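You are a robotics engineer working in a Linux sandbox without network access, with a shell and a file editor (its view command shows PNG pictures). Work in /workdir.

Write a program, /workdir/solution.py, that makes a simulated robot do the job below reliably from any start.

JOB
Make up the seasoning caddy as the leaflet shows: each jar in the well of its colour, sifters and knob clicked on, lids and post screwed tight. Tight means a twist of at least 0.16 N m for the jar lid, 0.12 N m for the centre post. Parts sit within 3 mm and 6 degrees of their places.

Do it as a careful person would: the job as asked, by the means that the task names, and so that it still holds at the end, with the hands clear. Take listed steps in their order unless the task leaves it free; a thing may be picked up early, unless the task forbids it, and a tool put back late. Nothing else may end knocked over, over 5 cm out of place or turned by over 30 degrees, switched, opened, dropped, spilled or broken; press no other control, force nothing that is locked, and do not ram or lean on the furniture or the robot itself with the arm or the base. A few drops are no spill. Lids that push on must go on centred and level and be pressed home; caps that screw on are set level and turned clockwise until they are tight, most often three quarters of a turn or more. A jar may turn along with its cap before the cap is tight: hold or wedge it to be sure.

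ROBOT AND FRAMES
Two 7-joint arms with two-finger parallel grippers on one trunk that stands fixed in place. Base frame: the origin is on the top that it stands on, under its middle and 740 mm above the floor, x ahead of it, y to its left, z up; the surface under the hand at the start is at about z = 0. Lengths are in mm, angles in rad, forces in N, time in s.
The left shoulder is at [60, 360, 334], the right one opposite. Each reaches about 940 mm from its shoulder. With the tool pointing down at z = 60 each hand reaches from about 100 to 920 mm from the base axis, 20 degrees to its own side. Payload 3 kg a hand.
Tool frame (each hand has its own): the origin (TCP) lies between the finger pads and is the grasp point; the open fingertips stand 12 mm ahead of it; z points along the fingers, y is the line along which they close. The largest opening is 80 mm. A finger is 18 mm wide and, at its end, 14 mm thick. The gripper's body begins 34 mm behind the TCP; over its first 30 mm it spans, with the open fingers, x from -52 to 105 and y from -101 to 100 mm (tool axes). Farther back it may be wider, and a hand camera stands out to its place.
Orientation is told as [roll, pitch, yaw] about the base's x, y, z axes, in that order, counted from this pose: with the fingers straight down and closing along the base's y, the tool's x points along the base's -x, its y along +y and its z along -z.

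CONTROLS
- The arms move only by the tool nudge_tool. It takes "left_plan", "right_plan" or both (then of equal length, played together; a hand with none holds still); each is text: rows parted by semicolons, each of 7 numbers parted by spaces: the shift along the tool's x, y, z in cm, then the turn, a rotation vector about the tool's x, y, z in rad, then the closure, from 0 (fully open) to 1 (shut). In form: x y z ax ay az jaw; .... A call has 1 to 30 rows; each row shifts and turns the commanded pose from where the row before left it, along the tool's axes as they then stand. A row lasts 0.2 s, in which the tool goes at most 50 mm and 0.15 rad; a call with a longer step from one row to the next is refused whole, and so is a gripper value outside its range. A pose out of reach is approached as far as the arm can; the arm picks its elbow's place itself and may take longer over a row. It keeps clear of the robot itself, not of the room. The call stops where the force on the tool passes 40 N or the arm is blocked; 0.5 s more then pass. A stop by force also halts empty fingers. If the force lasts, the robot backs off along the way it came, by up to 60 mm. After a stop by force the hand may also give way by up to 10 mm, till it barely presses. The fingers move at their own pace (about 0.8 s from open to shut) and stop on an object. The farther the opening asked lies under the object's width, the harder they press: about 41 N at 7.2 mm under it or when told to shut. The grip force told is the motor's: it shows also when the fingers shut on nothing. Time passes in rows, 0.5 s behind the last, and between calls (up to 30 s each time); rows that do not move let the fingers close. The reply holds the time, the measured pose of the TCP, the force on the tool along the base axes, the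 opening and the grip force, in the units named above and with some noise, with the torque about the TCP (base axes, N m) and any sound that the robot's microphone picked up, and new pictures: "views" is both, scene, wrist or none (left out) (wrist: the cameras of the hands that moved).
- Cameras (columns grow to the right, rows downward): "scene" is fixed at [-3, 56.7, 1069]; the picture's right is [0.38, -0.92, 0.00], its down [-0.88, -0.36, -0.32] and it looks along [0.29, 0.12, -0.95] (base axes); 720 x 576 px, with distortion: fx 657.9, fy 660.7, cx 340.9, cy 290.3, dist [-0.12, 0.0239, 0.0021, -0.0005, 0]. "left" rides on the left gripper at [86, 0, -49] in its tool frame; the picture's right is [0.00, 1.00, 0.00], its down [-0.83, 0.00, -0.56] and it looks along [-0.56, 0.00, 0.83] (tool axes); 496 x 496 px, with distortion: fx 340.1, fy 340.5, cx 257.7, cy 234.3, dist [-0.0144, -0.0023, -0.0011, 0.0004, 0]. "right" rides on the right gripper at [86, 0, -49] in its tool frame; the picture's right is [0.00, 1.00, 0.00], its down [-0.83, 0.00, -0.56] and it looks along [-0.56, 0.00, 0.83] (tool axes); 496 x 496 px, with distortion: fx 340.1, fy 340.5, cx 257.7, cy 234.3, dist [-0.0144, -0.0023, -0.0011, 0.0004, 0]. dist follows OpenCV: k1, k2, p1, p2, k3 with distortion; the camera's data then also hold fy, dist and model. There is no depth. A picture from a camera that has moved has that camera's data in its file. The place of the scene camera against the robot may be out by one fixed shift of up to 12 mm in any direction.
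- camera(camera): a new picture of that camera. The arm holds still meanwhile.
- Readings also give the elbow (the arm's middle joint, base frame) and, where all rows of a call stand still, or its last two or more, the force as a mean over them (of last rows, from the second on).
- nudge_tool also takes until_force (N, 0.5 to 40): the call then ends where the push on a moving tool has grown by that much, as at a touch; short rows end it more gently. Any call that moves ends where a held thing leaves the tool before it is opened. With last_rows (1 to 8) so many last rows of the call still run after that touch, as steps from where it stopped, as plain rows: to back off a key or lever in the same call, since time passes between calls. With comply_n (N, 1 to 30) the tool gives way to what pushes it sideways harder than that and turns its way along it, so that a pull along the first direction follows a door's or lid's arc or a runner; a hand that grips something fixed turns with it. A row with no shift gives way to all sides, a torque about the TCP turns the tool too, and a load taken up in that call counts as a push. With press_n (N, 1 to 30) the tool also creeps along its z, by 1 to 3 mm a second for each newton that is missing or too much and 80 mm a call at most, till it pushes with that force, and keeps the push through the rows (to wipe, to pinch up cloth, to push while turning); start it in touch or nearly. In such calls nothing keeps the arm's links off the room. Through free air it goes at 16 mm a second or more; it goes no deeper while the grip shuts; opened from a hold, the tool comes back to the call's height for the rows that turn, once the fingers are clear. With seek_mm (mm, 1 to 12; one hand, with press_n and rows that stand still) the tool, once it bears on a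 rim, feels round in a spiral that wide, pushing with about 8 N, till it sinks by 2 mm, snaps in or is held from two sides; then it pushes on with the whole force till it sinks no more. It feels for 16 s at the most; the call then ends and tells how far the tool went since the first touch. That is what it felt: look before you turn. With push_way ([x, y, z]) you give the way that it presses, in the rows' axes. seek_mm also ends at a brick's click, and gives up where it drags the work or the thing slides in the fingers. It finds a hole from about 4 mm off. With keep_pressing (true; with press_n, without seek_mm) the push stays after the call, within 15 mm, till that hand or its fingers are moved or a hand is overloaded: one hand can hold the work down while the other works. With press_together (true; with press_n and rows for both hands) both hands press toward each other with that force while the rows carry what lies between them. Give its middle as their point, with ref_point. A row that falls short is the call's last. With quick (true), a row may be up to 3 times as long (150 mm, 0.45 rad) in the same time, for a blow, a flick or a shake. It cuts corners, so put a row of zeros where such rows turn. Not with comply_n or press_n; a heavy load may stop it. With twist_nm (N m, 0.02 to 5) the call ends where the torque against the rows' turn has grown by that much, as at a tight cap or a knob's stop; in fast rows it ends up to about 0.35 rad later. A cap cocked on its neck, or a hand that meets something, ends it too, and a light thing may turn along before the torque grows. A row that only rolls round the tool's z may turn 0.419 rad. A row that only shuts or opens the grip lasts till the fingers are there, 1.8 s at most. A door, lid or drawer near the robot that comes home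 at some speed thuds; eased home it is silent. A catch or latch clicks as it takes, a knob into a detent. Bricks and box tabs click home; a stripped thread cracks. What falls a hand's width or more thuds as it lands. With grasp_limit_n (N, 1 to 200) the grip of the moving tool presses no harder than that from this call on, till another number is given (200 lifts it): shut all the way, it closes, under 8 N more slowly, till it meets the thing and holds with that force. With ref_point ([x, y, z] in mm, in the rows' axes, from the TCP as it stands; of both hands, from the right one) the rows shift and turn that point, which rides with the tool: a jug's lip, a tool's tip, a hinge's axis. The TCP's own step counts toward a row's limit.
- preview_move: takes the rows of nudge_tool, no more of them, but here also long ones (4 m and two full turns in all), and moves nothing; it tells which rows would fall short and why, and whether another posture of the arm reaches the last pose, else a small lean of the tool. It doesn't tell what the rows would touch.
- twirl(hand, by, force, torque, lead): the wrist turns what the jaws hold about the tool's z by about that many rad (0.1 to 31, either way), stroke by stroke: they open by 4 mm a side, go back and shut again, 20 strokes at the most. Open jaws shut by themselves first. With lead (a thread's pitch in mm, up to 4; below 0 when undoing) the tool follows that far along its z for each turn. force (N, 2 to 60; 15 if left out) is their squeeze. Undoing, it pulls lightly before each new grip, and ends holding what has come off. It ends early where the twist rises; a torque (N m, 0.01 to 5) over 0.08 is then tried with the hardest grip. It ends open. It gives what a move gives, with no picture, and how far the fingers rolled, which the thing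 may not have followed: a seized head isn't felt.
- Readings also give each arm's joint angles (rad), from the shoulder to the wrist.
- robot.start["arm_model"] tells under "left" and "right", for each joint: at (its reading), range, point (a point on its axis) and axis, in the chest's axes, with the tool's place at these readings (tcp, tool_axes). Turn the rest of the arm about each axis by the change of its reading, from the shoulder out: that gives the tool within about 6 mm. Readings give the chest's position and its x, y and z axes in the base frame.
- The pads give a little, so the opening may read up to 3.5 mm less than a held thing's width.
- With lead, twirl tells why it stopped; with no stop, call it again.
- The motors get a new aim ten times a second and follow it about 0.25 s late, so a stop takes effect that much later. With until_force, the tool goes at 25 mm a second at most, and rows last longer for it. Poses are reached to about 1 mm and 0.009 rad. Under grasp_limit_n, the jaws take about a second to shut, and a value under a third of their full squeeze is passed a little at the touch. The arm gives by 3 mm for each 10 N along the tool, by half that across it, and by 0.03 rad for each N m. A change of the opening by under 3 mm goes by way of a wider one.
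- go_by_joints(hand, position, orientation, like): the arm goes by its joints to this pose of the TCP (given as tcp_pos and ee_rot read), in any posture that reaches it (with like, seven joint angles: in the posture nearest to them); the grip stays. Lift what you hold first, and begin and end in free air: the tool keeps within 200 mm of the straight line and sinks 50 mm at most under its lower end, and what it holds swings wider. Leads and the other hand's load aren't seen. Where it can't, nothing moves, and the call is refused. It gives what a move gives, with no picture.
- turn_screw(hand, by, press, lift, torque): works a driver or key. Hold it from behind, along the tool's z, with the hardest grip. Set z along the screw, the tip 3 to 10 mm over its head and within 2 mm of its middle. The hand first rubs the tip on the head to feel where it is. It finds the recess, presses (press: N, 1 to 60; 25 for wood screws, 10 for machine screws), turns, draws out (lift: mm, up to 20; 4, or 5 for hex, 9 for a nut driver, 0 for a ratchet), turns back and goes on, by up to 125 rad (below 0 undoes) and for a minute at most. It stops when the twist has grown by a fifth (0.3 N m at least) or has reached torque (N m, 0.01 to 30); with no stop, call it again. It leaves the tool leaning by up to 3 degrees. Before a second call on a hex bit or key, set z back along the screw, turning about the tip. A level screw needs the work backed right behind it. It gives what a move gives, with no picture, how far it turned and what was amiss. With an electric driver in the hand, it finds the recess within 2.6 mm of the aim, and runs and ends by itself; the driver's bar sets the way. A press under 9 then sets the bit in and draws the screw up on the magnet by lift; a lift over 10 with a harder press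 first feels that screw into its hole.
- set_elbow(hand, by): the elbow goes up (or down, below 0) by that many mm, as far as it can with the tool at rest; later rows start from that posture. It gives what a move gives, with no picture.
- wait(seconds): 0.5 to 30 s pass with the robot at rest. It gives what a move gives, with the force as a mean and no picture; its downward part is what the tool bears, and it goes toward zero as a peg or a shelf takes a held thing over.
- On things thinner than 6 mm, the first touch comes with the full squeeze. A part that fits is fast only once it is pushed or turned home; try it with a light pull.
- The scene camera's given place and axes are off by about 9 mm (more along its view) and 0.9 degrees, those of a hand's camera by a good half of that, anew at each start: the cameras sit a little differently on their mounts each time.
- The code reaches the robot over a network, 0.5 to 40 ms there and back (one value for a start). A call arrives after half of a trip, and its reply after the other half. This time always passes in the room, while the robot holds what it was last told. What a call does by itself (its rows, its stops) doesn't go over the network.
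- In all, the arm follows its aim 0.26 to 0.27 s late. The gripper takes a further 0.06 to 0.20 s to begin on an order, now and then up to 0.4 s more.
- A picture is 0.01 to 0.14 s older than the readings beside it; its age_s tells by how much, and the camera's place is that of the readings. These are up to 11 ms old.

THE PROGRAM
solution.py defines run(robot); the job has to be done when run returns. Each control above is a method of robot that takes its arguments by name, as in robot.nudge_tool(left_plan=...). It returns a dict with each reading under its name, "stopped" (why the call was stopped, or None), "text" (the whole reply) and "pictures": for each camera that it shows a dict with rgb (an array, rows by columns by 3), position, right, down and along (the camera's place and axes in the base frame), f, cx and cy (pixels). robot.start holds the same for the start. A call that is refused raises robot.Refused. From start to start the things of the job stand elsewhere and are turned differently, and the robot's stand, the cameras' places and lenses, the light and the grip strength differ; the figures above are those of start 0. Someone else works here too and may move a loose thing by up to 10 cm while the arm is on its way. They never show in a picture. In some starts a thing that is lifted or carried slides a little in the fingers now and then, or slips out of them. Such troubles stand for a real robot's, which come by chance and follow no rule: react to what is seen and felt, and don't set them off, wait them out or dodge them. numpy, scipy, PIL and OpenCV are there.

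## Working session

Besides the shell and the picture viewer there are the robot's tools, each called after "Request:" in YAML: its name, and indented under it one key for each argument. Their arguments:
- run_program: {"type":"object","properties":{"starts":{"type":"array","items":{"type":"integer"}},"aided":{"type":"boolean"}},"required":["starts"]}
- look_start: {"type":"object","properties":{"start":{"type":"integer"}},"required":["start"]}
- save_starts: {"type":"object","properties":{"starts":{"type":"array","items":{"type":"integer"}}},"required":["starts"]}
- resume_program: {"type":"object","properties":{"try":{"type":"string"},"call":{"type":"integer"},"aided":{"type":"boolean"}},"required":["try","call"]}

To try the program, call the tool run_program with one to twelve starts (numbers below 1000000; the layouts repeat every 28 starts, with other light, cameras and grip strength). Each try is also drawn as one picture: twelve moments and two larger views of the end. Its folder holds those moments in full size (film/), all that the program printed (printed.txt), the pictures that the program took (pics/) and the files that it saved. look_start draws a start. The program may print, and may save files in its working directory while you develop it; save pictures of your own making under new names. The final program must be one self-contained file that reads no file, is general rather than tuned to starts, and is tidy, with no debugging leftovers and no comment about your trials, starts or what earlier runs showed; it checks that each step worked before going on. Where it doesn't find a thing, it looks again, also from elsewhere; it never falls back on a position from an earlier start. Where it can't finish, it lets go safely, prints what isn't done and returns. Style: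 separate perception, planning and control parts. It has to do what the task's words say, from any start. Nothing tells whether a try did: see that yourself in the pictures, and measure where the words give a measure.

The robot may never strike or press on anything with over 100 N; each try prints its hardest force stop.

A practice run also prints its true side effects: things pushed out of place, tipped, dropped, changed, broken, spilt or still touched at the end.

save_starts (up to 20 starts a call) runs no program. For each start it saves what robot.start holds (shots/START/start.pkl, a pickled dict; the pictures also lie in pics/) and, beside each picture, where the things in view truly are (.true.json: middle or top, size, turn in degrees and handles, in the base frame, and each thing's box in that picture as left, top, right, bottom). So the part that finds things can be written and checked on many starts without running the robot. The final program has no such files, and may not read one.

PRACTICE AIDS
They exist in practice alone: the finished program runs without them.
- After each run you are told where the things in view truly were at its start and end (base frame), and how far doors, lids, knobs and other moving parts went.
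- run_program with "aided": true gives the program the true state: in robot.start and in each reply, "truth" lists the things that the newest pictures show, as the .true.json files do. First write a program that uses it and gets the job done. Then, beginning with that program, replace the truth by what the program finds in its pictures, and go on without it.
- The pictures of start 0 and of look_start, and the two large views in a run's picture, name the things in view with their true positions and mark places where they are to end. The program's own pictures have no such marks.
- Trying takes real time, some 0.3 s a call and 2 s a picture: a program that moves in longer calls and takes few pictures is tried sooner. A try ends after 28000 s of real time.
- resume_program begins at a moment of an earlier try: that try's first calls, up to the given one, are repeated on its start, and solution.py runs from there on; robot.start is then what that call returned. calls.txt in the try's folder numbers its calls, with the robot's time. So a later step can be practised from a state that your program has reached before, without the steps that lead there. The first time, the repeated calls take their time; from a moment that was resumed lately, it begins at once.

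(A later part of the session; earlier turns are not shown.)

```bash
cd /workdir; cat src/s3_arm.py src/s4a_look.py
```

```text
# ======================================================================================================
# Planning: the arms and the room that they move in
# ======================================================================================================

JOINT_RANGE = np.array([[-2.862, 2.862], [-1.727, 1.727], [-2.862, 2.862], [0.105, 3.036],
                        [-2.862, 2.862], [-0.575, 3.124], [-3.647, 2.076]])
USUAL_RANGE = np.array([[-2.8, 2.8], [-1.05, 1.68], [-1.5, 1.5], [0.4, 2.99],      # the arm doesn't foul itself
                        [-1.45, 1.45], [0.08, 3.08], [-3.6, 2.03]])
UPPER_ARM, FOREARM, WRIST = np.array([[82.5, 0, 316], [-82.5, 0, 384], [-88, 0, 207]])
SHOULDER = {"left": np.array([60.0, 360, 334]), "right": np.array([60.0, -360, 334])}

# Balls (x, y, z, radius) that fill each link of the right arm in its own frame, and the hand in the tool frame.
LINK_BALLS = [np.array(balls, float) for balls in (
    [(0, -80, 0, 55), (0, -30, 0, 58), (0, 0, -120, 60), (0, 0, -180, 60), (0, -35, -65, 58)],
    [(0, 30, 0, 58), (0, 80, 0, 55), (0, 35, 65, 58), (0, 0, 120, 58), (0, 0, 170, 57)],
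    [(0, 0, 216, 58), (25, 15, 262, 55), (82, 60, 316, 54), (82, 20, 316, 54)],
    [(0, -20, 0, 54), (0, -60, 0, 54), (-82, 0, 100, 57), (-55, -18, 40, 56), (-82, 0, 55, 55)],
    [(0, 30, 0, 48), (0, 82, 0, 48), (0, 0, -225, 55), (0, 45, -180, 42), (0, 78, -135, 32),
     (0, 88, -95, 30), (0, 92, -55, 32)],
    [(0, -9, 0, 48), (-45, 0, 0, 45), (-88, 0, -38, 45), (-88, 0, 0, 45), (-88, 0, 35, 45),
     (-88, 0, 75, 45)])]
LINK_OF_BALL = np.concatenate([[link] * len(balls) for link, balls in enumerate(LINK_BALLS)])
HAND_BALLS = np.concatenate([
    grid([0], np.linspace(-76, 76, 7), [-76], [28]),                    # body
    grid([-14, 14], np.linspace(-90, 90, 13), [-45], [11]),             # its front edges
    grid([-38, 38], [-22, 0, 22], [-58, -85], [15]),                    # camera bracket
    grid([0], [-62, 62], [-125], [28]),                                 # grip on the last link
    [(93, 0, -64, 19), (66, 0, -76, 13), (55, 0, -125, 28)]])           # camera and its stalk
FINGER_BALLS = np.concatenate([grid([-4, 4], [5, 9], [7], [5]), grid([-2, 2], [8], [-3], [8]),
                               [(0, 10, -14, 10), (0, 13, -26, 13)]])


def hand_balls(opening):
    finger = FINGER_BALLS + [0, opening / 2, 0, 0]
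    return np.concatenate([HAND_BALLS, finger, finger * [1, -1, 1, 1]])


def ball_gap(first, second):
    """Smallest distance between two sets of balls, for each entry of their leading axes."""
    apart = length(first[..., :, None, :3] - second[..., None, :, :3])
    return (apart - first[..., :, None, 3] - second[..., None, :, 3]).min((-1, -2))


def joint_margin(joints, limits=JOINT_RANGE):
    return np.minimum(joints - limits[:, 0], limits[:, 1] - joints)


def awkwardness(joints):
    """Cost of a posture: joints near their ends, a swung-out elbow, a twisted or stretched arm."""
    near_end = np.maximum(0, 0.3 - joint_margin(joints)) ** 2 @ [20, 20, 20, 8, 20, 20, 20]
    stretched = 12 * np.maximum(0, 1.05 - joints[..., 3]) ** 2
    return near_end + stretched + 0.6 * abs(joints[..., 2]) + 0.25 * joints[..., 4] ** 2


class Arm:
    """Kinematics of one arm.  All methods take stacks of postures or poses."""

    def __init__(self, hand):
        self.hand = hand
        self.shoulder = SHOULDER[hand]
        mirror = 1 if hand == "right" else -1
        self.sign = np.array([mirror, 1, mirror, 1, mirror, 1, mirror])
        self.link_balls = [balls * [1, mirror, 1, 1] for balls in LINK_BALLS]

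    def frames(self, joints):
        angles = joints * self.sign
        frame, frames = shift(self.shoulder), []
        for index, offset in enumerate([None, None, None, UPPER_ARM, FOREARM, None, WRIST]):
            if offset is not None:
                frame = frame @ shift(offset)
            frame = frame @ (rot_y if index % 2 else rot_z)(angles[..., index])
            frames.append(frame)
        return frames

    def tool(self, joints):
        return self.frames(joints)[-1]

    def balls(self, joints):
        """The balls of the links, and the tool's pose."""
        frames = self.frames(joints)
        return np.concatenate([carry_balls(f, b) for f, b in zip(frames, self.link_balls)], -2), frames[-1]

    def follow(self, joints, tools):
        """The postures that the robot's own least-motion control takes along a row of tool poses."""
        path, margin = [], np.minimum(joint_margin(joints) - 0.003, 0.02)
        for target in tools:
            for _ in range(3):
                frames = np.array(self.frames(joints))
                tool = frames[-1]
                axes = frames[np.arange(7), :3, [2, 1, 2, 1, 2, 1, 2]] * self.sign[:, None]
                jacobian = np.hstack([np.cross(axes, tool[:3, 3] - frames[:, :3, 3]) / 1000, axes]).T
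                error = np.r_[(target[:3, 3] - tool[:3, 3]) / 1000, untwist(target @ inverse(tool))[3:]]
                joints = joints + jacobian.T @ np.linalg.solve(jacobian @ jacobian.T + 1e-5 * np.eye(6), error)
            if length(error[:3]) > 5e-4 or (joint_margin(joints) < margin).any():
                break
            path.append(joints)
        return np.array(path).reshape(-1, 7)

    def postures(self, tools, samples=96):
        """Postures that reach the tool poses, as the pose's index and the joint angles of each."""
        last = np.linspace(*USUAL_RANGE[6], samples + 2)[1:-1] * self.sign[6]
        wrist = tools[:, None, :3, :3] @ rot_z(-last)[:, :3, :3]
        reach = tools[:, None, :3, 3] - wrist @ WRIST - self.shoulder
        upper, fore = length(UPPER_ARM), length(FOREARM)
        bend = ((reach ** 2).sum(-1) - upper ** 2 - fore ** 2) / (2 * upper * fore)
        index, sample = np.nonzero(abs(bend) < 1)
        wrist, reach, t7 = wrist[index, sample], reach[index, sample], last[sample]
        t4 = np.arctan2(82.5, 316) + np.arctan2(82.5, 384) + np.arccos(bend[index, sample])
        from_forearm = FOREARM + rot_y(-t4)[:, :3, :3] @ UPPER_ARM
        from_wrist = np.einsum("nji,nj->ni", wrist, reach)
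        sine = -from_wrist[:, 1] / from_forearm[:, 0]
        t5 = np.arcsin(np.clip(sine, -1, 1))
        t6 = (np.arctan2(from_forearm[:, 0] * np.cos(t5), from_forearm[:, 2])
              - np.arctan2(from_wrist[:, 0], from_wrist[:, 2]))
        t6 = wrap(t6 - 1.27) + 1.27
        arm = wrist @ (rot_y(-t6) @ rot_z(-t5) @ rot_y(-t4))[:, :3, :3]
        way = np.where(arm[:, 2, 0] < 0, 1, -1)         # whether the upper arm leans forwards or backwards
        t1, t3 = np.arctan2(way * arm[:, 1, 2], way * arm[:, 0, 2]), np.arctan2(way * arm[:, 2, 1], abs(arm[:, 2, 0]))
        t2 = way * np.arccos(np.clip(arm[:, 2, 2], -1, 1))
        joints = np.stack([t1, t2, t3, t4, t5, t6, t7], 1) * self.sign
        good = (abs(sine) <= 1) & (joint_margin(joints, USUAL_RANGE).min(1) > 0)
        return index[good], joints[good]


ARMS = {hand: Arm(hand) for hand in HANDS}


def other_hand(hand):
    return HANDS[1 - HANDS.index(hand)]


def stand_points():
    """Points on the robot's fixed parts: the feet of the arms, and the mast with its bracket."""
    angle = np.linspace(0, TURN, 80, endpoint=False)
    cos, sin = np.cos(angle), np.sin(angle)
    feet, mast = [], []
    for z in np.arange(0, 221, 10):
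        front, back, side = (np.interp(z, [10, 20, 70, 140], sizes)
                             for sizes in ([74, 68, 63, 58], [156, 135, 125, 60], [84, 72, 66, 58]))
        ring = np.c_[np.where(cos > 0, front, back) * cos, side * sin * (1 + 0.35 * np.maximum(0, -cos)), 0 * cos]
        feet += [ring + [*shoulder[:2], z] for shoulder in SHOULDER.values()]
    for z in np.arange(0, 1000, 10):
        radius = 54 if z < 80 else 24
        mast.append(np.c_[radius * cos - 0.28 * max(0, z - 100), radius * sin, z + 0 * cos][::4])
    mast += [np.c_[radius * cos, radius * sin, 75 + 0 * cos][::3] for radius in (32, 43)]
    mast.append(grid(np.arange(-140, 85, 8), np.arange(-30, 31, 10), [80, 95, 110]))
    return np.concatenate(feet), np.concatenate(mast)


FEET, MAST = stand_points()
STAND = np.r_[FEET, MAST]
FEET_TREE, STAND_TREE = cKDTree(FEET), cKDTree(STAND)
BERTH = 36.0            # how far the robot's own control keeps a hand from the feet of the arms


def under_stand(point):
    return length(STAND[STAND[:, 2] < 141, :2] - point[:2]).min() < 12


class Room:
    """Everything that one arm must keep off: table, walls, things, the robot itself."""

    FAR = 45.0

    def __init__(self, hand, points, walls, other_joints, barred=()):
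        self.arm, self.barred = ARMS[hand], barred
        self.things = cKDTree(np.concatenate([points, [[0, 0, -1e4]]]), balanced_tree=False)
        self.walls = walls
        self.other = None
        if other_joints is not None:
            links, tool = ARMS[other_hand(hand)].balls(other_joints)
            self.other = np.concatenate([links, carry_balls(tool, hand_balls(80)[::3] + [0, 0, 0, 8])])
            self.other[:, 3] += 45

    def _gaps(self, tree, balls, berth=0.0):
        apart, _ = tree.query(balls[..., :3], distance_upper_bound=self.FAR + berth + balls[..., 3].max())
        return apart - balls[..., 3] - berth

    def gap(self, balls):
        """Free distance around each set of balls, the table top left aside."""
        back, left, right = self.walls
        x, y, _, radius = np.moveaxis(balls, -1, 0)
        walls = np.minimum(back - x, np.minimum(left - y, y - right)) - radius - 10
        gaps = np.minimum(self._gaps(self.things, balls), self._gaps(STAND_TREE, balls, 2))
        return np.minimum(np.minimum(gaps, walls).min(-1), self.FAR)

    def hand_gap(self, tools, opening):
        balls = carry_balls(tools, hand_balls(opening))
        above_table = (balls[..., 2] - balls[..., 3])[..., :len(HAND_BALLS)].min(-1) - BOARD
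        return np.min([self.gap(balls), above_table, self._gaps(FEET_TREE, balls, BERTH).min(-1)], 0)

    def arm_gap(self, joints):
        """Free distance around the links, and between the arm, its hand and the rest of the robot."""
        links, tool = self.arm.balls(joints)
        hand = carry_balls(tool, np.r_[HAND_BALLS[::2], HAND_BALLS[-3:-2], [(0, 40, 0, 12), (0, -40, 0, 12)]])
        column = links[..., LINK_OF_BALL <= 1, :]
        moving, outer = links[..., LINK_OF_BALL >= 2, :], links[..., LINK_OF_BALL >= 4, :]
        gaps = [self.gap(moving) - 20, (moving[..., 2] - moving[..., 3]).min(-1) - 20,
                ball_gap(outer, column) - 30, ball_gap(hand, column) - BERTH + 6,
                ball_gap(hand, links[..., (LINK_OF_BALL >= 2) & (LINK_OF_BALL <= 4), :]) + 12]
        if self.other is not None:
            gaps.append(ball_gap(np.concatenate([moving, hand], -2), self.other))
        return np.min(gaps, 0)

    def free_path(self, joints, tools, opening):
        """The postures along a row of tool poses, as far as the arm can follow it without touching anything."""
        path = self.arm.follow(joints, tools)
        if not len(path):
            return path
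        gaps = np.array([self.arm_gap(np.r_[[joints], path]) + 3,
                         self.hand_gap(np.r_[[self.arm.tool(joints)], tools[:len(path)]], opening)])
        free = (gaps[:, 1:] > np.minimum(gaps[:, :1] - 1, 0)).all(0)
        return path[:np.argmin(np.r_[free, False])]

    def best_postures(self, tools, near=None, tries=3):
        """For each tool pose the least awkward posture with free links: its cost (inf if none), its angles."""
        costs, chosen = np.full(len(tools), np.inf), np.zeros((len(tools), 7))
        index, joints = self.arm.postures(tools)
        cost = awkwardness(joints)
        if near is not None:
            cost = cost + 0.5 * abs(joints - near).max(1)
        for posture in self.barred:
            cost = cost + 15 * (abs(joints - posture).max(1) < 0.3)
        for _ in range(tries):
            if not len(index):
                break
            order = np.lexsort((cost, index))
            first = order[np.r_[True, np.diff(index[order]) > 0]]
            gap = self.arm_gap(joints[first])
            free = first[gap > 0]
            costs[index[free]] = cost[free] + np.maximum(0, 20 - gap[gap > 0]) / 20
            chosen[index] = np.where(np.isinf(costs[index])[:, None], 0, chosen[index])
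            chosen[index[first]] = joints[first]
            keep = np.isinf(costs[index]) & (abs(joints - chosen[index]).max(1) > 0.35)
            index, joints, cost = index[keep], joints[keep], cost[keep]
        return costs, chosen

    def sight(self, eyes, target, skip):
        """Whether nothing stands between each eye and the target; `skip` mm round the target don't count."""
        reach = length(eyes - target)[:, None]
        along = skip + (reach - skip) * np.linspace(0, 1, 24)
        points = target + unit(eyes - target)[:, None] * along[..., None]
        balls = np.concatenate([points, np.zeros(along.shape + (1,))], -1)
        columns = np.min([length(points[..., :2] - s[:2]).min(1) for s in SHOULDER.values()], 0)
        return (self._gaps(self.things, balls).min(1) > 10) & (self._gaps(STAND_TREE, balls).min(1) > 10) & (
            columns > 75)


class Route:
    """Finds a way through joint space that rises clear of loose things and keeps off all that is known."""

    def __init__(self, room, start, goal, opening, load, cruise, shunned, rng):
        self.room, self.opening, self.load, self.cruise, self.rng = room, opening, load, cruise, rng
        self.ends = np.array([start, goal])
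        self.shunned = [joints for joints in shunned if abs(self.ends - joints).max(1).min() > 0.25]
        self.end_tools = room.arm.tool(self.ends)
        self.end_gaps, self.end_heights = self._measure(self.ends)[:2]

    def _measure(self, joints):
        tools = self.room.arm.tool(joints)
        hand = hand_balls(self.opening)
        balls = carry_balls(tools, hand if self.load is None else np.concatenate([hand, self.load]))
        gaps = np.minimum(self.room.gap(balls), self.room.arm_gap(joints) + 12)
        gaps = np.minimum(gaps, self.room.hand_gap(tools, self.opening) + 4)
        return gaps, (balls[..., 2] - balls[..., 3]).min(-1), tools

    def _free(self, joints, margin, slope):
        """Whether each posture is free.  Near the two ends less room will do, as they have less."""
        gaps, heights, tools = self._measure(joints)
        for posture in self.shunned:
            gaps[abs(joints - posture).max(1) < 0.25] = -np.inf
        offsets = tools[:, None, :3, 3] - self.end_tools[:, :3, 3]
        gap_needed = (np.minimum(self.end_gaps, 8) - 2.5 + 0.01 * margin * length(offsets)).min(1)
        height_needed = (self.end_heights - 8 + slope * np.maximum(0, length(offsets[..., :2]) - 15)).min(1)
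        return (gaps > np.minimum(gap_needed, margin)) & (heights > np.minimum(height_needed, self.cruise))

    def _leg_free(self, first, second, margin, slope):
        steps = int(abs(second - first) @ [24, 24, 14, 18, 10, 10, 5]) + 3
        return self._free(np.linspace(first, second, steps)[1:-1], margin, slope).all()

    def _above(self, end):
        """Postures straight above one end of the way."""
        rise = np.arange(1, 9) * 35.0
        joints = self.room.arm.follow(self.ends[end], shift(rise[:, None] * UP) @ self.end_tools[end])
        joints = joints[:np.argmin(np.r_[joint_margin(joints, USUAL_RANGE).min(1) > -0.7, False])]
        enough = np.searchsorted(rise, self.cruise + 10 - self.end_heights[end])
        return [joints[i] for i in sorted({min(i, len(joints) - 1) for i in (enough, enough + 2, 7)}) if i >= 0]

    def _escape(self, end, margin, slope):
        """A chain of postures that leads from one end of the way into open room."""
        chain = [self.ends[end]]
        for _ in range(4):
            joints = chain[-1] + self.rng.normal(0, 0.25, (60, 7))
            joints = joints[(joint_margin(joints).min(1) > 0.05) & self._free(joints, margin, slope)]
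            gaps, heights, _ = self._measure(joints)
            merit = np.minimum(gaps, 40) / 10 + np.minimum(heights, 300) / 50 - awkwardness(joints)
            chain += islice((step for step in joints[np.argsort(-merit)[:8]]
                             if self._leg_free(chain[-1], step, margin, slope)), 1)
        return chain[1:]

    def _random(self, count):
        mix = self.rng.uniform(0, 1, (count, 1))
        joints = self.ends[0] * mix + self.ends[1] * (1 - mix)
        joints += self.rng.normal([0, -0.4, 0, -0.35, 0, 0.3, 0], [0.4, 0.3, 0.25, 0.3, 0.3, 0.3, 0.4], (count, 7))
        return np.clip(joints, USUAL_RANGE[:, 0] + 0.15, USUAL_RANGE[:, 1] - 0.15)

    def _search(self, nodes, margin, slope):
        """Shortest way from the first node to the second; legs are checked only when they are needed."""
        cost = abs(nodes[:, None] - nodes).max(-1) + 0.4
        queue, reached = [(0.0, 0.0, 0, 0)], {}
        while queue:
            _, so_far, node, before = heapq.heappop(queue)
            if node in reached or node and not self._leg_free(nodes[before], nodes[node], margin, slope):
                continue
            reached[node] = reached.get(before, []) + [nodes[node]]
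            if node == 1:
                return reached[node]
            for after in set(range(len(nodes))) - set(reached):
                total = so_far + cost[node, after]
                heapq.heappush(queue, (total + (after != 1) * cost[after, 1], total, after, node))
        return None

    def find(self):
        """The postures to go through, near enough to each other for the robot to go straight; or none."""
        above = self._above(0) + self._above(1)
        for count, margin, slope in ((0, 20, 1.2), (16, 16, 0.8), (48, 10, 0.2)):
            escapes = [joints for end in (0, 1) if count for joints in self._escape(end, margin, slope)]
            extra = np.array(above + escapes + list(self._random(count))).reshape(-1, 7)
            nodes = np.concatenate([self.ends, extra[self._free(extra, margin, slope)] if len(extra) else extra])
            way = self._search(nodes, margin, slope)
            if way:
                return [joints for first, second in zip(way, way[1:])
                        for joints in np.linspace(first, second, int(abs(second - first)[:6].max() / 1.1) + 2)[1:]]
        return []


def plan_look(room, mount, target, distance, near, opening, seen_from=(), pitches=(0, 0.3, 0.6, 0.9, 1.2),
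              floor=60.0, steep=0.3):
    """Postures (best first, with costs) from which the hand's camera shows the target, if possible anew."""
    yaw, pitch = grid(np.arange(24) * TURN / 24, pitches).T
    turn = rot_z(yaw) @ rot_y(pitch) @ TOOL_DOWN
    ray = (turn @ mount)[:, :3, :3] @ unit(np.array([0, -0.06, 1]))
    eyes = target - distance * ray
    tools = shift(eyes - (turn @ mount)[:, :3, 3]) @ turn
    lowest = carry_balls(tools, hand_balls(opening)) @ [0, 0, 1, -1]
    usable = np.flatnonzero((lowest.min(1) > floor) & (room.hand_gap(tools, opening) > 22)
                            & room.sight(eyes, target, 62))
    cost, joints = room.best_postures(tools[usable], near)
    cost += steep * np.arccos(-ray[usable, 2])
    for eye in seen_from:
        cost += 6 * np.maximum(0, 0.8 - np.arccos(np.clip(ray[usable] @ unit(target - eye), -1, 1)))
    return [(cost[i], joints[i]) for i in np.argsort(cost)[:4] if np.isfinite(cost[i])]


def plan_rest(room):
    """Postures in which an arm is out of the other's way: high, drawn in, turned to its own side."""
    side = np.sign(room.arm.shoulder[1])
    bearing = side * np.radians(np.arange(80, -21, -10))
    tools = shift(room.arm.shoulder * [1, 1, 0]) @ rot_z(bearing) @ shift([340, 0, 470]) @ TOOL_DOWN
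    cost, joints = room.best_postures(tools)
    free = np.isfinite(cost) & (room.hand_gap(tools, 80) > 30)
    return list(joints[free][:3])
```

```bash
cd /workdir; cat src/s4b_plan.py src/s5_rig.py
```

```text
# ======================================================================================================
# Planning: grasps, and which part goes where next
# ======================================================================================================

WIDTH = {"jar": 43.6, "sifter": 38.0, "lid": 46.0, "post": 21.3, "knob": 37.2}          # between the pads
OPENING = {kind: width + 15 for kind, width in WIDTH.items()}
GRASP_HEIGHTS = {"jar": (70, 50, 30), "sifter": (14,), "lid": (15,), "post": (112, 80, 45), "knob": (19,)}
APPROACH, HOVER = 55.0, 42.0                # the hand comes from so far along its fingers; a load from so high
UPRIGHT_REACH = (312.0, 755.0)              # from a shoulder's axis, where the hand works well pointing down


class Grasp(NamedTuple):
    """A way to hold a part across its y axis: the TCP's height over its foot, the hand's tilt from its axis."""
    height: float
    tilt: float

    @property
    def tool(self):
        return shift(UP * self.height) @ rot_y(self.tilt) @ TOOL_DOWN


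@lru_cache
def grasps_of(name, style):
    """The grasps of a part that leave it clear of the gripper's body.

    Styles: "fitting" for its seat; "wide" and "low" to stand it up; "across" to leave it lying; "foot" if it
    is upside down.  Only a jar goes to its seat in a tilted hand.
    """
    shape, heights = SHAPES[name], GRASP_HEIGHTS[name.split()[-1]]
    heights, tilts = {
        "fitting": (heights[:1], np.arange(-2, 3) * 0.2 if shape.square else [0.0]),
        "wide": (heights[:1], np.arange(-5, 6) * 0.2),
        "low": (heights, np.arange(-8, 9) * 0.15),
        "across": (heights, [way * (np.pi / 2 + 0.3 * step) for way in (1, -1) for step in range(-3, 4)]),
        "foot": ([shape.height - heights[0]], np.pi + np.arange(-5, 6) * 0.2)}[style]
    grasps = [Grasp(*pair) for pair in product(heights, tilts)]
    return [grasp for grasp in grasps if place(inverse(grasp.tool), shape.cloud)[:, 2].min() > -31]


def fingertips(tools, opening):
    return place(tools, grid([-9, 9], np.array([-12, 0, 0, 12]) + np.array([-1, -1, 1, 1]) * opening / 2, [12]))


def clear_of_floor(tools, part):
    """Tool poses lifted until the open fingertips stay above what the part lies on."""
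    lowest = fingertips(tools, OPENING[part.kind])[..., 2].min(-1)
    return shift(np.maximum(0, max(part.cloud()[:, 2].min(), 0) + 1 - lowest)[..., None] * UP) @ tools


def straight(tool, offset, steps=4):
    """Tool poses along a shift given in base axes."""
    return shift(np.linspace(0, 1, steps + 1)[1:, None] * offset) @ tool


def beyond_reach(points, hands=HANDS):
    """By how much places lie outside the rings in which the hands work pointing down, or too near an arm's foot."""
    radii = {hand: length(points[..., :2] - SHOULDER[hand][:2]) for hand in HANDS}
    outside = np.min([np.maximum(UPRIGHT_REACH[0] - radii[h], radii[h] - UPRIGHT_REACH[1]) for h in hands], 0)
    return np.maximum(0, np.maximum(outside, 205 - np.minimum(*radii.values())))


@dataclass(eq=False)
class Hold:
    """One hand at a part that rests somewhere."""
    hand: str
    grasp: Grasp
    pose: np.ndarray            # the part's, turned by its symmetry to suit the grasp
    tool: np.ndarray
    joints: np.ndarray
    approach: np.ndarray        # the posture drawn back along the fingers
    exit: list                  # the shifts that take the part out of its place
    hover: np.ndarray           # the posture at their end
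    cost: float

    def cost_after(self, other):
        return self.cost + 0.2 * abs(self.joints - other.joints).max()


@dataclass(eq=False)
class Move:
    """A part to pick up, and where it is to go: a seat, a spot on the table, or (with no puts) the other hand."""
    part: Part
    pick: Hold
    puts: list = ()             # the holds that would do at the goal, the best first
    seat: Seat = None

    @property
    def cost(self):
        return self.pick.cost + sum(put.cost_after(self.pick) for put in self.puts[:1])


def cheapest(options):
    return min(options, key=lambda option: option.cost, default=None)


def paired(part, picks, puts, seat=None):
    moves = [Move(part, pick, sorted((put for put in puts if put.grasp == pick.grasp),
                                     key=lambda put: put.cost_after(pick)), seat) for pick in picks]
    return [move for move in moves if move.puts]


def way_out(room, joints, tool, part, cramped):
    """The shifts that free a gripped part, and the posture at their end; a cramped one may first go aside."""
    rise = HOVER * UP
    asides = place(rot_z(np.arange(8) * TURN / 8), np.array([[55, 0, BOARD + 2]]))[:, 0] if cramped else []
    for shifts in [[rise]] + [[aside, rise] for aside in sorted(asides, key=lambda aside: aside @ tool[:3, 2])]:
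        motions = np.eye(4)[None]
        for offset in shifts:
            motions = np.concatenate([motions, straight(motions[-1], offset)])
        gaps = room.gap(carry_balls(motions, part.balls()))
        if gaps.min() > min(gaps[0] - 3, 0):
            path = room.free_path(joints, motions[1:] @ tool, WIDTH[part.kind])
            if len(path) == len(motions) - 1:
                return shifts, path[-1]
    return None


class Planner:
    """Chooses holds and moves for one arm at a time; the other one waits in its rest posture."""

    def __init__(self, scene, joints_of):
        self.scene, self.joints_of = scene, joints_of
        self.rest = dict.fromkeys(HANDS)
        self.barred = {hand: [] for hand in HANDS}      # postures that have not worked out

    def room(self, hand, without=(), other_joints=None):
        other_joints = self.rest[other_hand(hand)] if other_joints is None else other_joints
        return Room(hand, self.scene.points(without), self.scene.walls, other_joints, self.barred[hand])

    def holds(self, hand, part, grasps, without, near=None, each=2, cramped=False):
        """The best ways, `each` for every grasp, in which a hand can be at a part and take it away.

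        A cramped jar may be met askew; the pads then square it up.
        """
        if length(part.middle - SHOULDER[hand]) > 1020:
            return []
        room, opening = self.room(hand, without), OPENING[part.kind]
        if part.shape.square:
            ways = grid(np.arange(4) * TURN / 4, [0, 0.3, -0.3] if cramped else [0], range(len(grasps)))
        else:
            level_y = np.arctan2(part.pose[2, 1], part.pose[2, 0])
            ways = grid(level_y + np.arange(24) * TURN / 24, [0], range(len(grasps)))
        turns, skews, indices = ways[:, 0], ways[:, 1], ways[:, 2].astype(int)
        poses = part.pose @ rot_z(turns)
        exact = poses @ rot_z(skews) @ np.array([grasp.tool for grasp in grasps])[indices]
        tools = clear_of_floor(exact, part)
        lift = (tools - exact)[:, 2, 3]
        usable = np.flatnonzero((lift < (4.5 if part.kind == "sifter" else 8)) & (tools[:, 2, 2] < -0.35))
        gaps = room.hand_gap(tools[usable, None] @ shift(-UP * np.linspace(0, APPROACH, 4)[:, None]), opening).min(1)
        usable, gaps = usable[gaps > 1.5], gaps[gaps > 1.5]
        tips = fingertips(tools, opening)
        on_board = tips[..., 2] < self.scene.table.lookup(ndimage.maximum_filter(self.scene.floor, 3), tips)
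        costs, postures = room.best_postures(tools[usable], near)
        costs += np.maximum(0, 14 - gaps) / 4 + (6 * on_board.mean(1) + lift / 4 + 5 * (1 + tools[:, 2, 2])
                                                 + 8 * abs(tools[:, 2, 1]) + 10 * abs(skews))[usable]
        found = []
        for cost, joints, i in sorted(zip(costs, postures, usable), key=lambda option: option[0]):
            grasp, tool = grasps[indices[i]], tools[i]
            if np.isfinite(cost) and sum(hold.grasp == grasp for hold in found) < each and len(found) < 16:
                back = room.free_path(joints, straight(tool, -APPROACH * tool[:3, 2]), opening)
                out = len(back) == 4 and way_out(room, joints, tool, part, cramped)
                if out:
                    found.append(Hold(hand, grasp, poses[i], tool, joints, back[-1], *out, cost + len(out[0])))
        return found

    def picks(self, hand, part, style, ignoring=(), **manner):
        without = [other for other in self.scene.parts if part in other.stack()] + list(ignoring)
        return self.holds(hand, part, grasps_of(part.name, style), without, self.joints_of(hand), **manner)

    def seat_holds(self, hand, seat):
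        return self.holds(hand, Part(seat.name, seat.pose), grasps_of(seat.name, "fitting"), seat.base.stack(), each=4)

    def direct_moves(self, part, puts, ignoring=()):
        """The moves of a level part straight to a seat; `puts` maps a hand and a seat to its holds there."""
        moves = []
        for hand in HANDS if part.stands else ():
            seats = [seat for other, seat in puts if other == hand and seat.name == part.name]
            picks = self.picks(hand, part, "fitting", ignoring, each=3) if seats else []
            moves += [move for seat in seats for move in paired(part, picks, puts[hand, seat], seat)]
        return moves

    def spots(self, part, hand, room_needed, shunned):
        """Free spots, the handiest first, where a hand may leave a part."""
        spots, room = self.scene.free_spots([part])
        cost = (beyond_reach(spots, [hand]) / 60 + beyond_reach(spots) / 20 - np.minimum(room, 110) / 40
                + length(spots - part.middle) / 500 + np.maximum(0, spots[:, 0] - 450) / 100
                + np.maximum(0, 290 - length(spots - shunned[:, None])).sum(0) / 50)
        usable = (room > room_needed) & (beyond_reach(spots) < 30)
        chosen = []
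        for spot in spots[usable][np.argsort(cost[usable])]:
            if len(chosen) < 14 and all(length(spot - other) > 90 for other in chosen):
                chosen.append(spot)
        return chosen

    def table_holds(self, hand, part, grasps, useful=lambda there: True, lying=False, shunned=()):
        """Holds that leave a part on a free spot of the table, standing or lying, where it is of use."""
        for spot in self.spots(part, hand, 95 if lying else 56, np.array([self.scene.caddy.middle, *shunned])):
            poses = shift(spot) @ rot_z(np.arange(3 if part.shape.square else 1) * np.pi / 6)
            if lying:
                laid = shift(UP * part.shape.half_width) @ rot_y(np.pi / 2) @ shift(-UP * part.shape.height / 2)
                poses = shift(spot) @ rot_z(np.arange(8) * TURN / 8) @ laid
            found = []
            for there in (Part(part.name, pose) for pose in poses):
                holds = self.holds(hand, there, grasps, [part])
                found += holds if holds and useful(there) else []
            if found:
                return found
        return []

    def relocation(self, part, useful=lambda there: True, shunned=()):
        """A move that stands an ill-placed part on a useful spot, or is a first step to that."""
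        if part.pose[2, 2] < -0.5:
            return cheapest([Move(part, pick) for hand in HANDS for pick in self.picks(hand, part, "foot")])

        def can_be_stood_up(there):
            return any(self.picks(hand, there, "wide", [part]) for hand in HANDS)

        lies = part.kind in ("jar", "post") and bool(lean(part.pose) > 0.8)
        for style, cramped in [("wide", False), ("low", True)] + [("across", True)] * lies:
            moves, lying = [], style == "across"
            for hand in HANDS:
                picks = self.picks(hand, part, style, cramped=cramped)
                if picks:
                    puts = self.table_holds(hand, part, sorted({pick.grasp for pick in picks}),
                                            can_be_stood_up if lying else useful, lying, shunned)
                    moves += paired(part, picks, puts)
            if moves:
                return cheapest(moves)
        return None

    def clearance(self, part):
        """A move that takes away a loose neighbour which keeps the hands from a part."""
        near = [other for other in self.scene.parts if other is not part and not other.base
                and other.kind != "caddy" and length(other.middle - part.middle) < 200]
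        styles = ("foot",) if part.pose[2, 2] < -0.5 else ("low", "across")

        def ways(ignoring):
            return sum(len(self.picks(*way, ignoring, cramped=True)) for way in product(HANDS, [part], styles))

        as_it_is = ways(())
        for blockers in [[other] for other in near] + [near]:
            if ways(blockers) > as_it_is:
                moves = filter(None, (self.relocation(other, shunned=[part.middle]) for other in blockers))
                return cheapest(moves)
        return None

    def next_move(self, puts):
        """The best move of a loose part towards one of these seats, or None."""
        names = {seat.name for _, seat in puts}
        parts = [part for part in self.scene.parts if part.name in names and not part.base]
        move = cheapest([move for part in parts for move in self.direct_moves(part, puts)])
        for part in parts:
            move = move or self.relocation(part, partial(self.direct_moves, puts=puts, ignoring=[part]))
        for part in parts:
            move = move or self.clearance(part)
        return move

    def handover(self, giver, name, grasp):
        """Where the other hand can take a part that is held by its foot: the postures of giver and taker."""
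        taker, opening = other_hand(giver), OPENING[name.split()[-1]]
        x, y, z, yaw, roll = grid([330, 420, 510], [-80, 0, 80], [400, 470], [-0.6, 0, 0.6], np.arange(8) * TURN / 8).T
        poses = shift(np.c_[x, y, z]) @ rot_z(yaw) @ rot_x(np.sign(SHOULDER[giver][1]) * np.pi / 2) @ rot_z(roll)
        tools = {giver: poses @ grasp, taker: poses @ rot_z(np.pi / 2) @ grasps_of(name, "fitting")[0].tool}
        rooms = {hand: Room(hand, self.scene.points(), self.scene.walls, None, self.barred[hand]) for hand in HANDS}
        costs, joints = zip(*[rooms[hand].best_postures(tools[hand]) for hand in (giver, taker)])
        for i in np.argsort(sum(costs))[:40]:
            tool, beside_giver = tools[taker][i], self.room(taker, (), joints[0][i])
            path = rooms[taker].free_path(joints[1][i], straight(tool, -90 * tool[:3, 2]), opening)
            if np.isfinite(sum(costs)[i]) and len(path) == 4 and beside_giver.arm_gap(path[-1]) > 0:
                return joints[0][i], path[-1]
        raise Trouble(f"the hands cannot meet to turn the {name} over")

    def free_turn(self, hand, part, way):
        """How far the hand can turn about a mounted part's axis from where it is, clockwise if `way` is -1."""
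        room, joints = self.room(hand, part.stack()), self.joints_of(hand)
        tools = about(part.middle, rot_z(way * np.arange(1, 31) * 0.1)) @ room.arm.tool(joints)
        return max(0.1 * len(room.free_path(joints, tools, OPENING[part.kind] + 5)) - 0.1, 0)

    def caddy_shifts(self):
        """Straight shifts of the caddy through free room that bring its middle within reach, and no shift."""
        scene, centre = self.scene, self.scene.caddy.pose[:2, 3]
        things = np.r_[scene.points([part for part in scene.parts if scene.caddy in part.stack()]), STAND]
        tree = cKDTree(np.r_[things[things[:, 2] < 120], scene.table.cells[scene.floor.ravel() > 0]][:, :2])
        shifts = grid(np.arange(-120, 121, 8), np.arange(-120, 121, 8))
        gaps = tree.query(centre + np.linspace(0, 1, 6)[:, None, None] * shifts)[0] - scene.caddy.shape.half_width
        free = gaps.min(0) > min(gaps[0, 0] - 1, 8)
        cost = beyond_reach(centre + shifts) + length(shifts) / 5 + np.maximum(0, 20 - gaps[-1]) / 2
        return [np.zeros(3)] + [np.r_[offset, 0] for offset in shifts[free][np.argsort(cost[free])[:7:3]]]

    def caddy_move(self, seats):
        """A way to turn and shift the caddy, by a jar without a lid, so that more of these seats come in reach.

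        Returns the jar, the hold on it and the motions (base frame) to go through, or None.
        """
        caddy, places = self.scene.caddy, np.array([seat.pose[:3, 3] for seat in seats])
        places = np.r_[places, [caddy.pose[:3, 3]] * 2]
        carried = [part for part in self.scene.parts if caddy in part.stack()]
        lidded = [part.stack()[-2] for part in carried if part.kind == "lid"]

        def worth(motions):
            beyond = beyond_reach(place(motions, places))
            return (beyond == 0).sum(-1) - np.minimum(beyond, 150).sum(-1) / 400

        ways = []
        for offset, way in product(self.caddy_shifts(), (1, -1)):
            turns = about(caddy.pose[:3, 3] + offset, rot_z(way * np.arange(0.1, 3.5, 0.1))) @ shift(offset)
            motions = np.concatenate([straight(np.eye(4), offset, int(length(offset) / 10) + 1), turns])
            ways.append((motions, worth(motions) - np.arange(len(motions)) / 100))
        best, option = worth(np.eye(4)) - 0.05, None
        for hand, jar in product(HANDS, [part for part in carried if part.kind == "jar" and part not in lidded]):
            room = self.room(hand, carried)
            for hold, (motions, values) in product(self.picks(hand, jar, "fitting", each=4), ways):
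                values = values - hold.cost / 30
                if values.max() > best:
                    path = room.free_path(hold.joints, motions[:values.argmax() + 1] @ hold.tool, OPENING["jar"])
                    for end in np.argsort(-values[:len(path)])[:4]:
                        tool = motions[end] @ hold.tool
                        away = room.free_path(path[end], straight(tool, -APPROACH * tool[:3, 2]), OPENING["jar"])
                        if values[end] > best and len(away) == 4:
                            best, option = values[end], (jar, hold, motions[:end + 1])
        return option


# ======================================================================================================
# Control: the robot's calls
# ======================================================================================================

class Refusal(Trouble):
    """The robot turned a call down; nothing has moved."""


class Rig:
    """The robot's controls, with its latest readings."""

    def __init__(self, robot):
        self.robot, self.state = robot, robot.start
        self.jaw = {hand: min(max(1 - self.opening(hand) / 80, 0), 1) for hand in HANDS}
        self.sounds = []

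    def tool(self, hand):
        return pose_from_reading(self.state[hand + "_tcp_pos"], self.state[hand + "_ee_rot"])

    def joints(self, hand):
        return np.array(self.state[hand + "_joint angles"])

    def opening(self, hand):
        return self.state[hand + "_opening"]

    def torque(self, hand):
        """The twist that works against a clockwise turn of the hand, seen from above."""
        return max(self.state[hand + "_torque"][2], 0.0)

    def holds(self, hand):
        """Whether there is anything between the shut fingers."""
        return self.jaw[hand] == 1 and self.opening(hand) > 8

    def grips(self, hand, kind):
        """Whether the shut fingers are as far apart as a part of this kind is wide."""
        return self.holds(hand) and abs(self.opening(hand) - WIDTH[kind]) < 3.5

    def distance(self, hand, tool):
        """How far the tool is from a pose; a turn counts as it shows 50 mm from the TCP."""
        return max(length((self.tool(hand) - tool)[:3, 3]), 50 * angle_between(self.tool(hand), tool))

    def balls(self, hand):
        """Balls that fill an arm, its hand and its fingers."""
        return np.concatenate([ARMS[hand].balls(self.joints(hand))[0],
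                               carry_balls(self.tool(hand), hand_balls(self.opening(hand)))])

    def _call(self, control, **arguments):
        try:
            reply = getattr(self.robot, control)(**arguments)
        except self.robot.Refused as refusal:
            raise Refusal(f"{control} was refused: {refusal}") from None
        if "left_tcp_pos" in reply:
            self.state = reply
        if reply.get("heard"):
            self.sounds.append(str(reply["heard"]))
        return reply

    def picture(self, hand):
        return self._call("camera", camera=hand)["pictures"][hand]

    def wait(self):
        self._call("wait", seconds=1.0)

    def glide(self, hand, joints, tool=None):
        """Goes by the joints to a posture, or to a tool pose in the posture nearest to it."""
        tool = ARMS[hand].tool(joints) if tool is None else tool
        reply = self._call("go_by_joints", hand=hand, position=tool[:3, 3].tolist(),
                           orientation=angles_of(tool).tolist(), like=np.asarray(joints).tolist())
        if reply["stopped"] or self.distance(hand, tool) > 6:
            raise Trouble(f"the {hand} arm did not arrive: {reply['stopped']}")

    def trim(self, hand, tool, within=0.6):
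        """Goes a short way to a tool pose; by the joints, which is the more exact, if the robot will."""
        try:
            for _ in range(2):
                if self.distance(hand, tool) > within:
                    self.glide(hand, self.joints(hand), tool)
        except Refusal:
            if self.sweep(hand, [(tool, 3)], until_force=8):
                raise Trouble(f"the {hand} hand met something") from None

    def nudge(self, hand, steps, **options):
        """Plays steps (poses relative to the tool), in as few calls as may be; tells why, if one was stopped."""
        rows = [" ".join(f"{number:.5f}" for number in (*(untwist(step) / [10, 10, 10, 1, 1, 1]), self.jaw[hand]))
                for step in steps]
        for first in range(0, len(rows), 30):
            reply = self._call("nudge_tool", **{hand + "_plan": "; ".join(rows[first:first + 30])}, **options)
            if reply["stopped"]:
                return str(reply["stopped"])
        return ""

    def sweep(self, hand, legs, **options):
        """Goes straight from pose to pose; each comes with its pace in mm per row."""
        here, steps = self.tool(hand), []
        for goal, pace in legs:
            change = untwist(inverse(here) @ goal)
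            rows = int(max(length(change[:3]) / pace, length(change[3:]) / min(pace / 100, 0.14))) + 1
            between = twist(np.linspace(0, 1, rows + 1)[:, None] * change)
            here, steps = goal, steps + list(inverse(between[:-1]) @ between[1:])
        stopped = self.nudge(hand, steps, **options)
        if not stopped and self.distance(hand, here) > 10:
            raise Trouble(f"the {hand} arm fell short of its aim")
        return stopped

    def slide(self, hand, offset, pace=12.0, **options):
        """Shifts the tool by an offset given in base axes."""
        return self.sweep(hand, [(shift(offset) @ self.tool(hand), pace)], **options)

    def turn(self, hand, centre, angle, pace, **options):
        """Turns the tool about the upright line through a point, by `pace` rad per row."""
        rows, tool = int(np.ceil(abs(angle) / pace - 1e-6)), self.tool(hand)
        return self.nudge(hand, [inverse(tool) @ about(centre, rot_z(angle / rows)) @ tool] * rows, **options)

    def roll(self, hand, angle):
        """Turns the tool briskly about its own axis."""
        rows = int(abs(angle) / 0.38) + 1
        self.nudge(hand, [rot_z(angle / rows)] * rows)

    def press(self, hand, force, **options):
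        """Pushes straight down with a force."""
        self.nudge(hand, [np.eye(4)] * 3, press_n=force, push_way=(-self.tool(hand)[2, :3]).tolist(), **options)

    def set_opening(self, hand, opening):
        jaw = min(max(1 - opening / 80, 0), 1)
        if jaw != self.jaw[hand] or opening and abs(self.opening(hand) - opening) > 3:
            self.jaw[hand] = jaw
            self.nudge(hand, [np.eye(4)])
```

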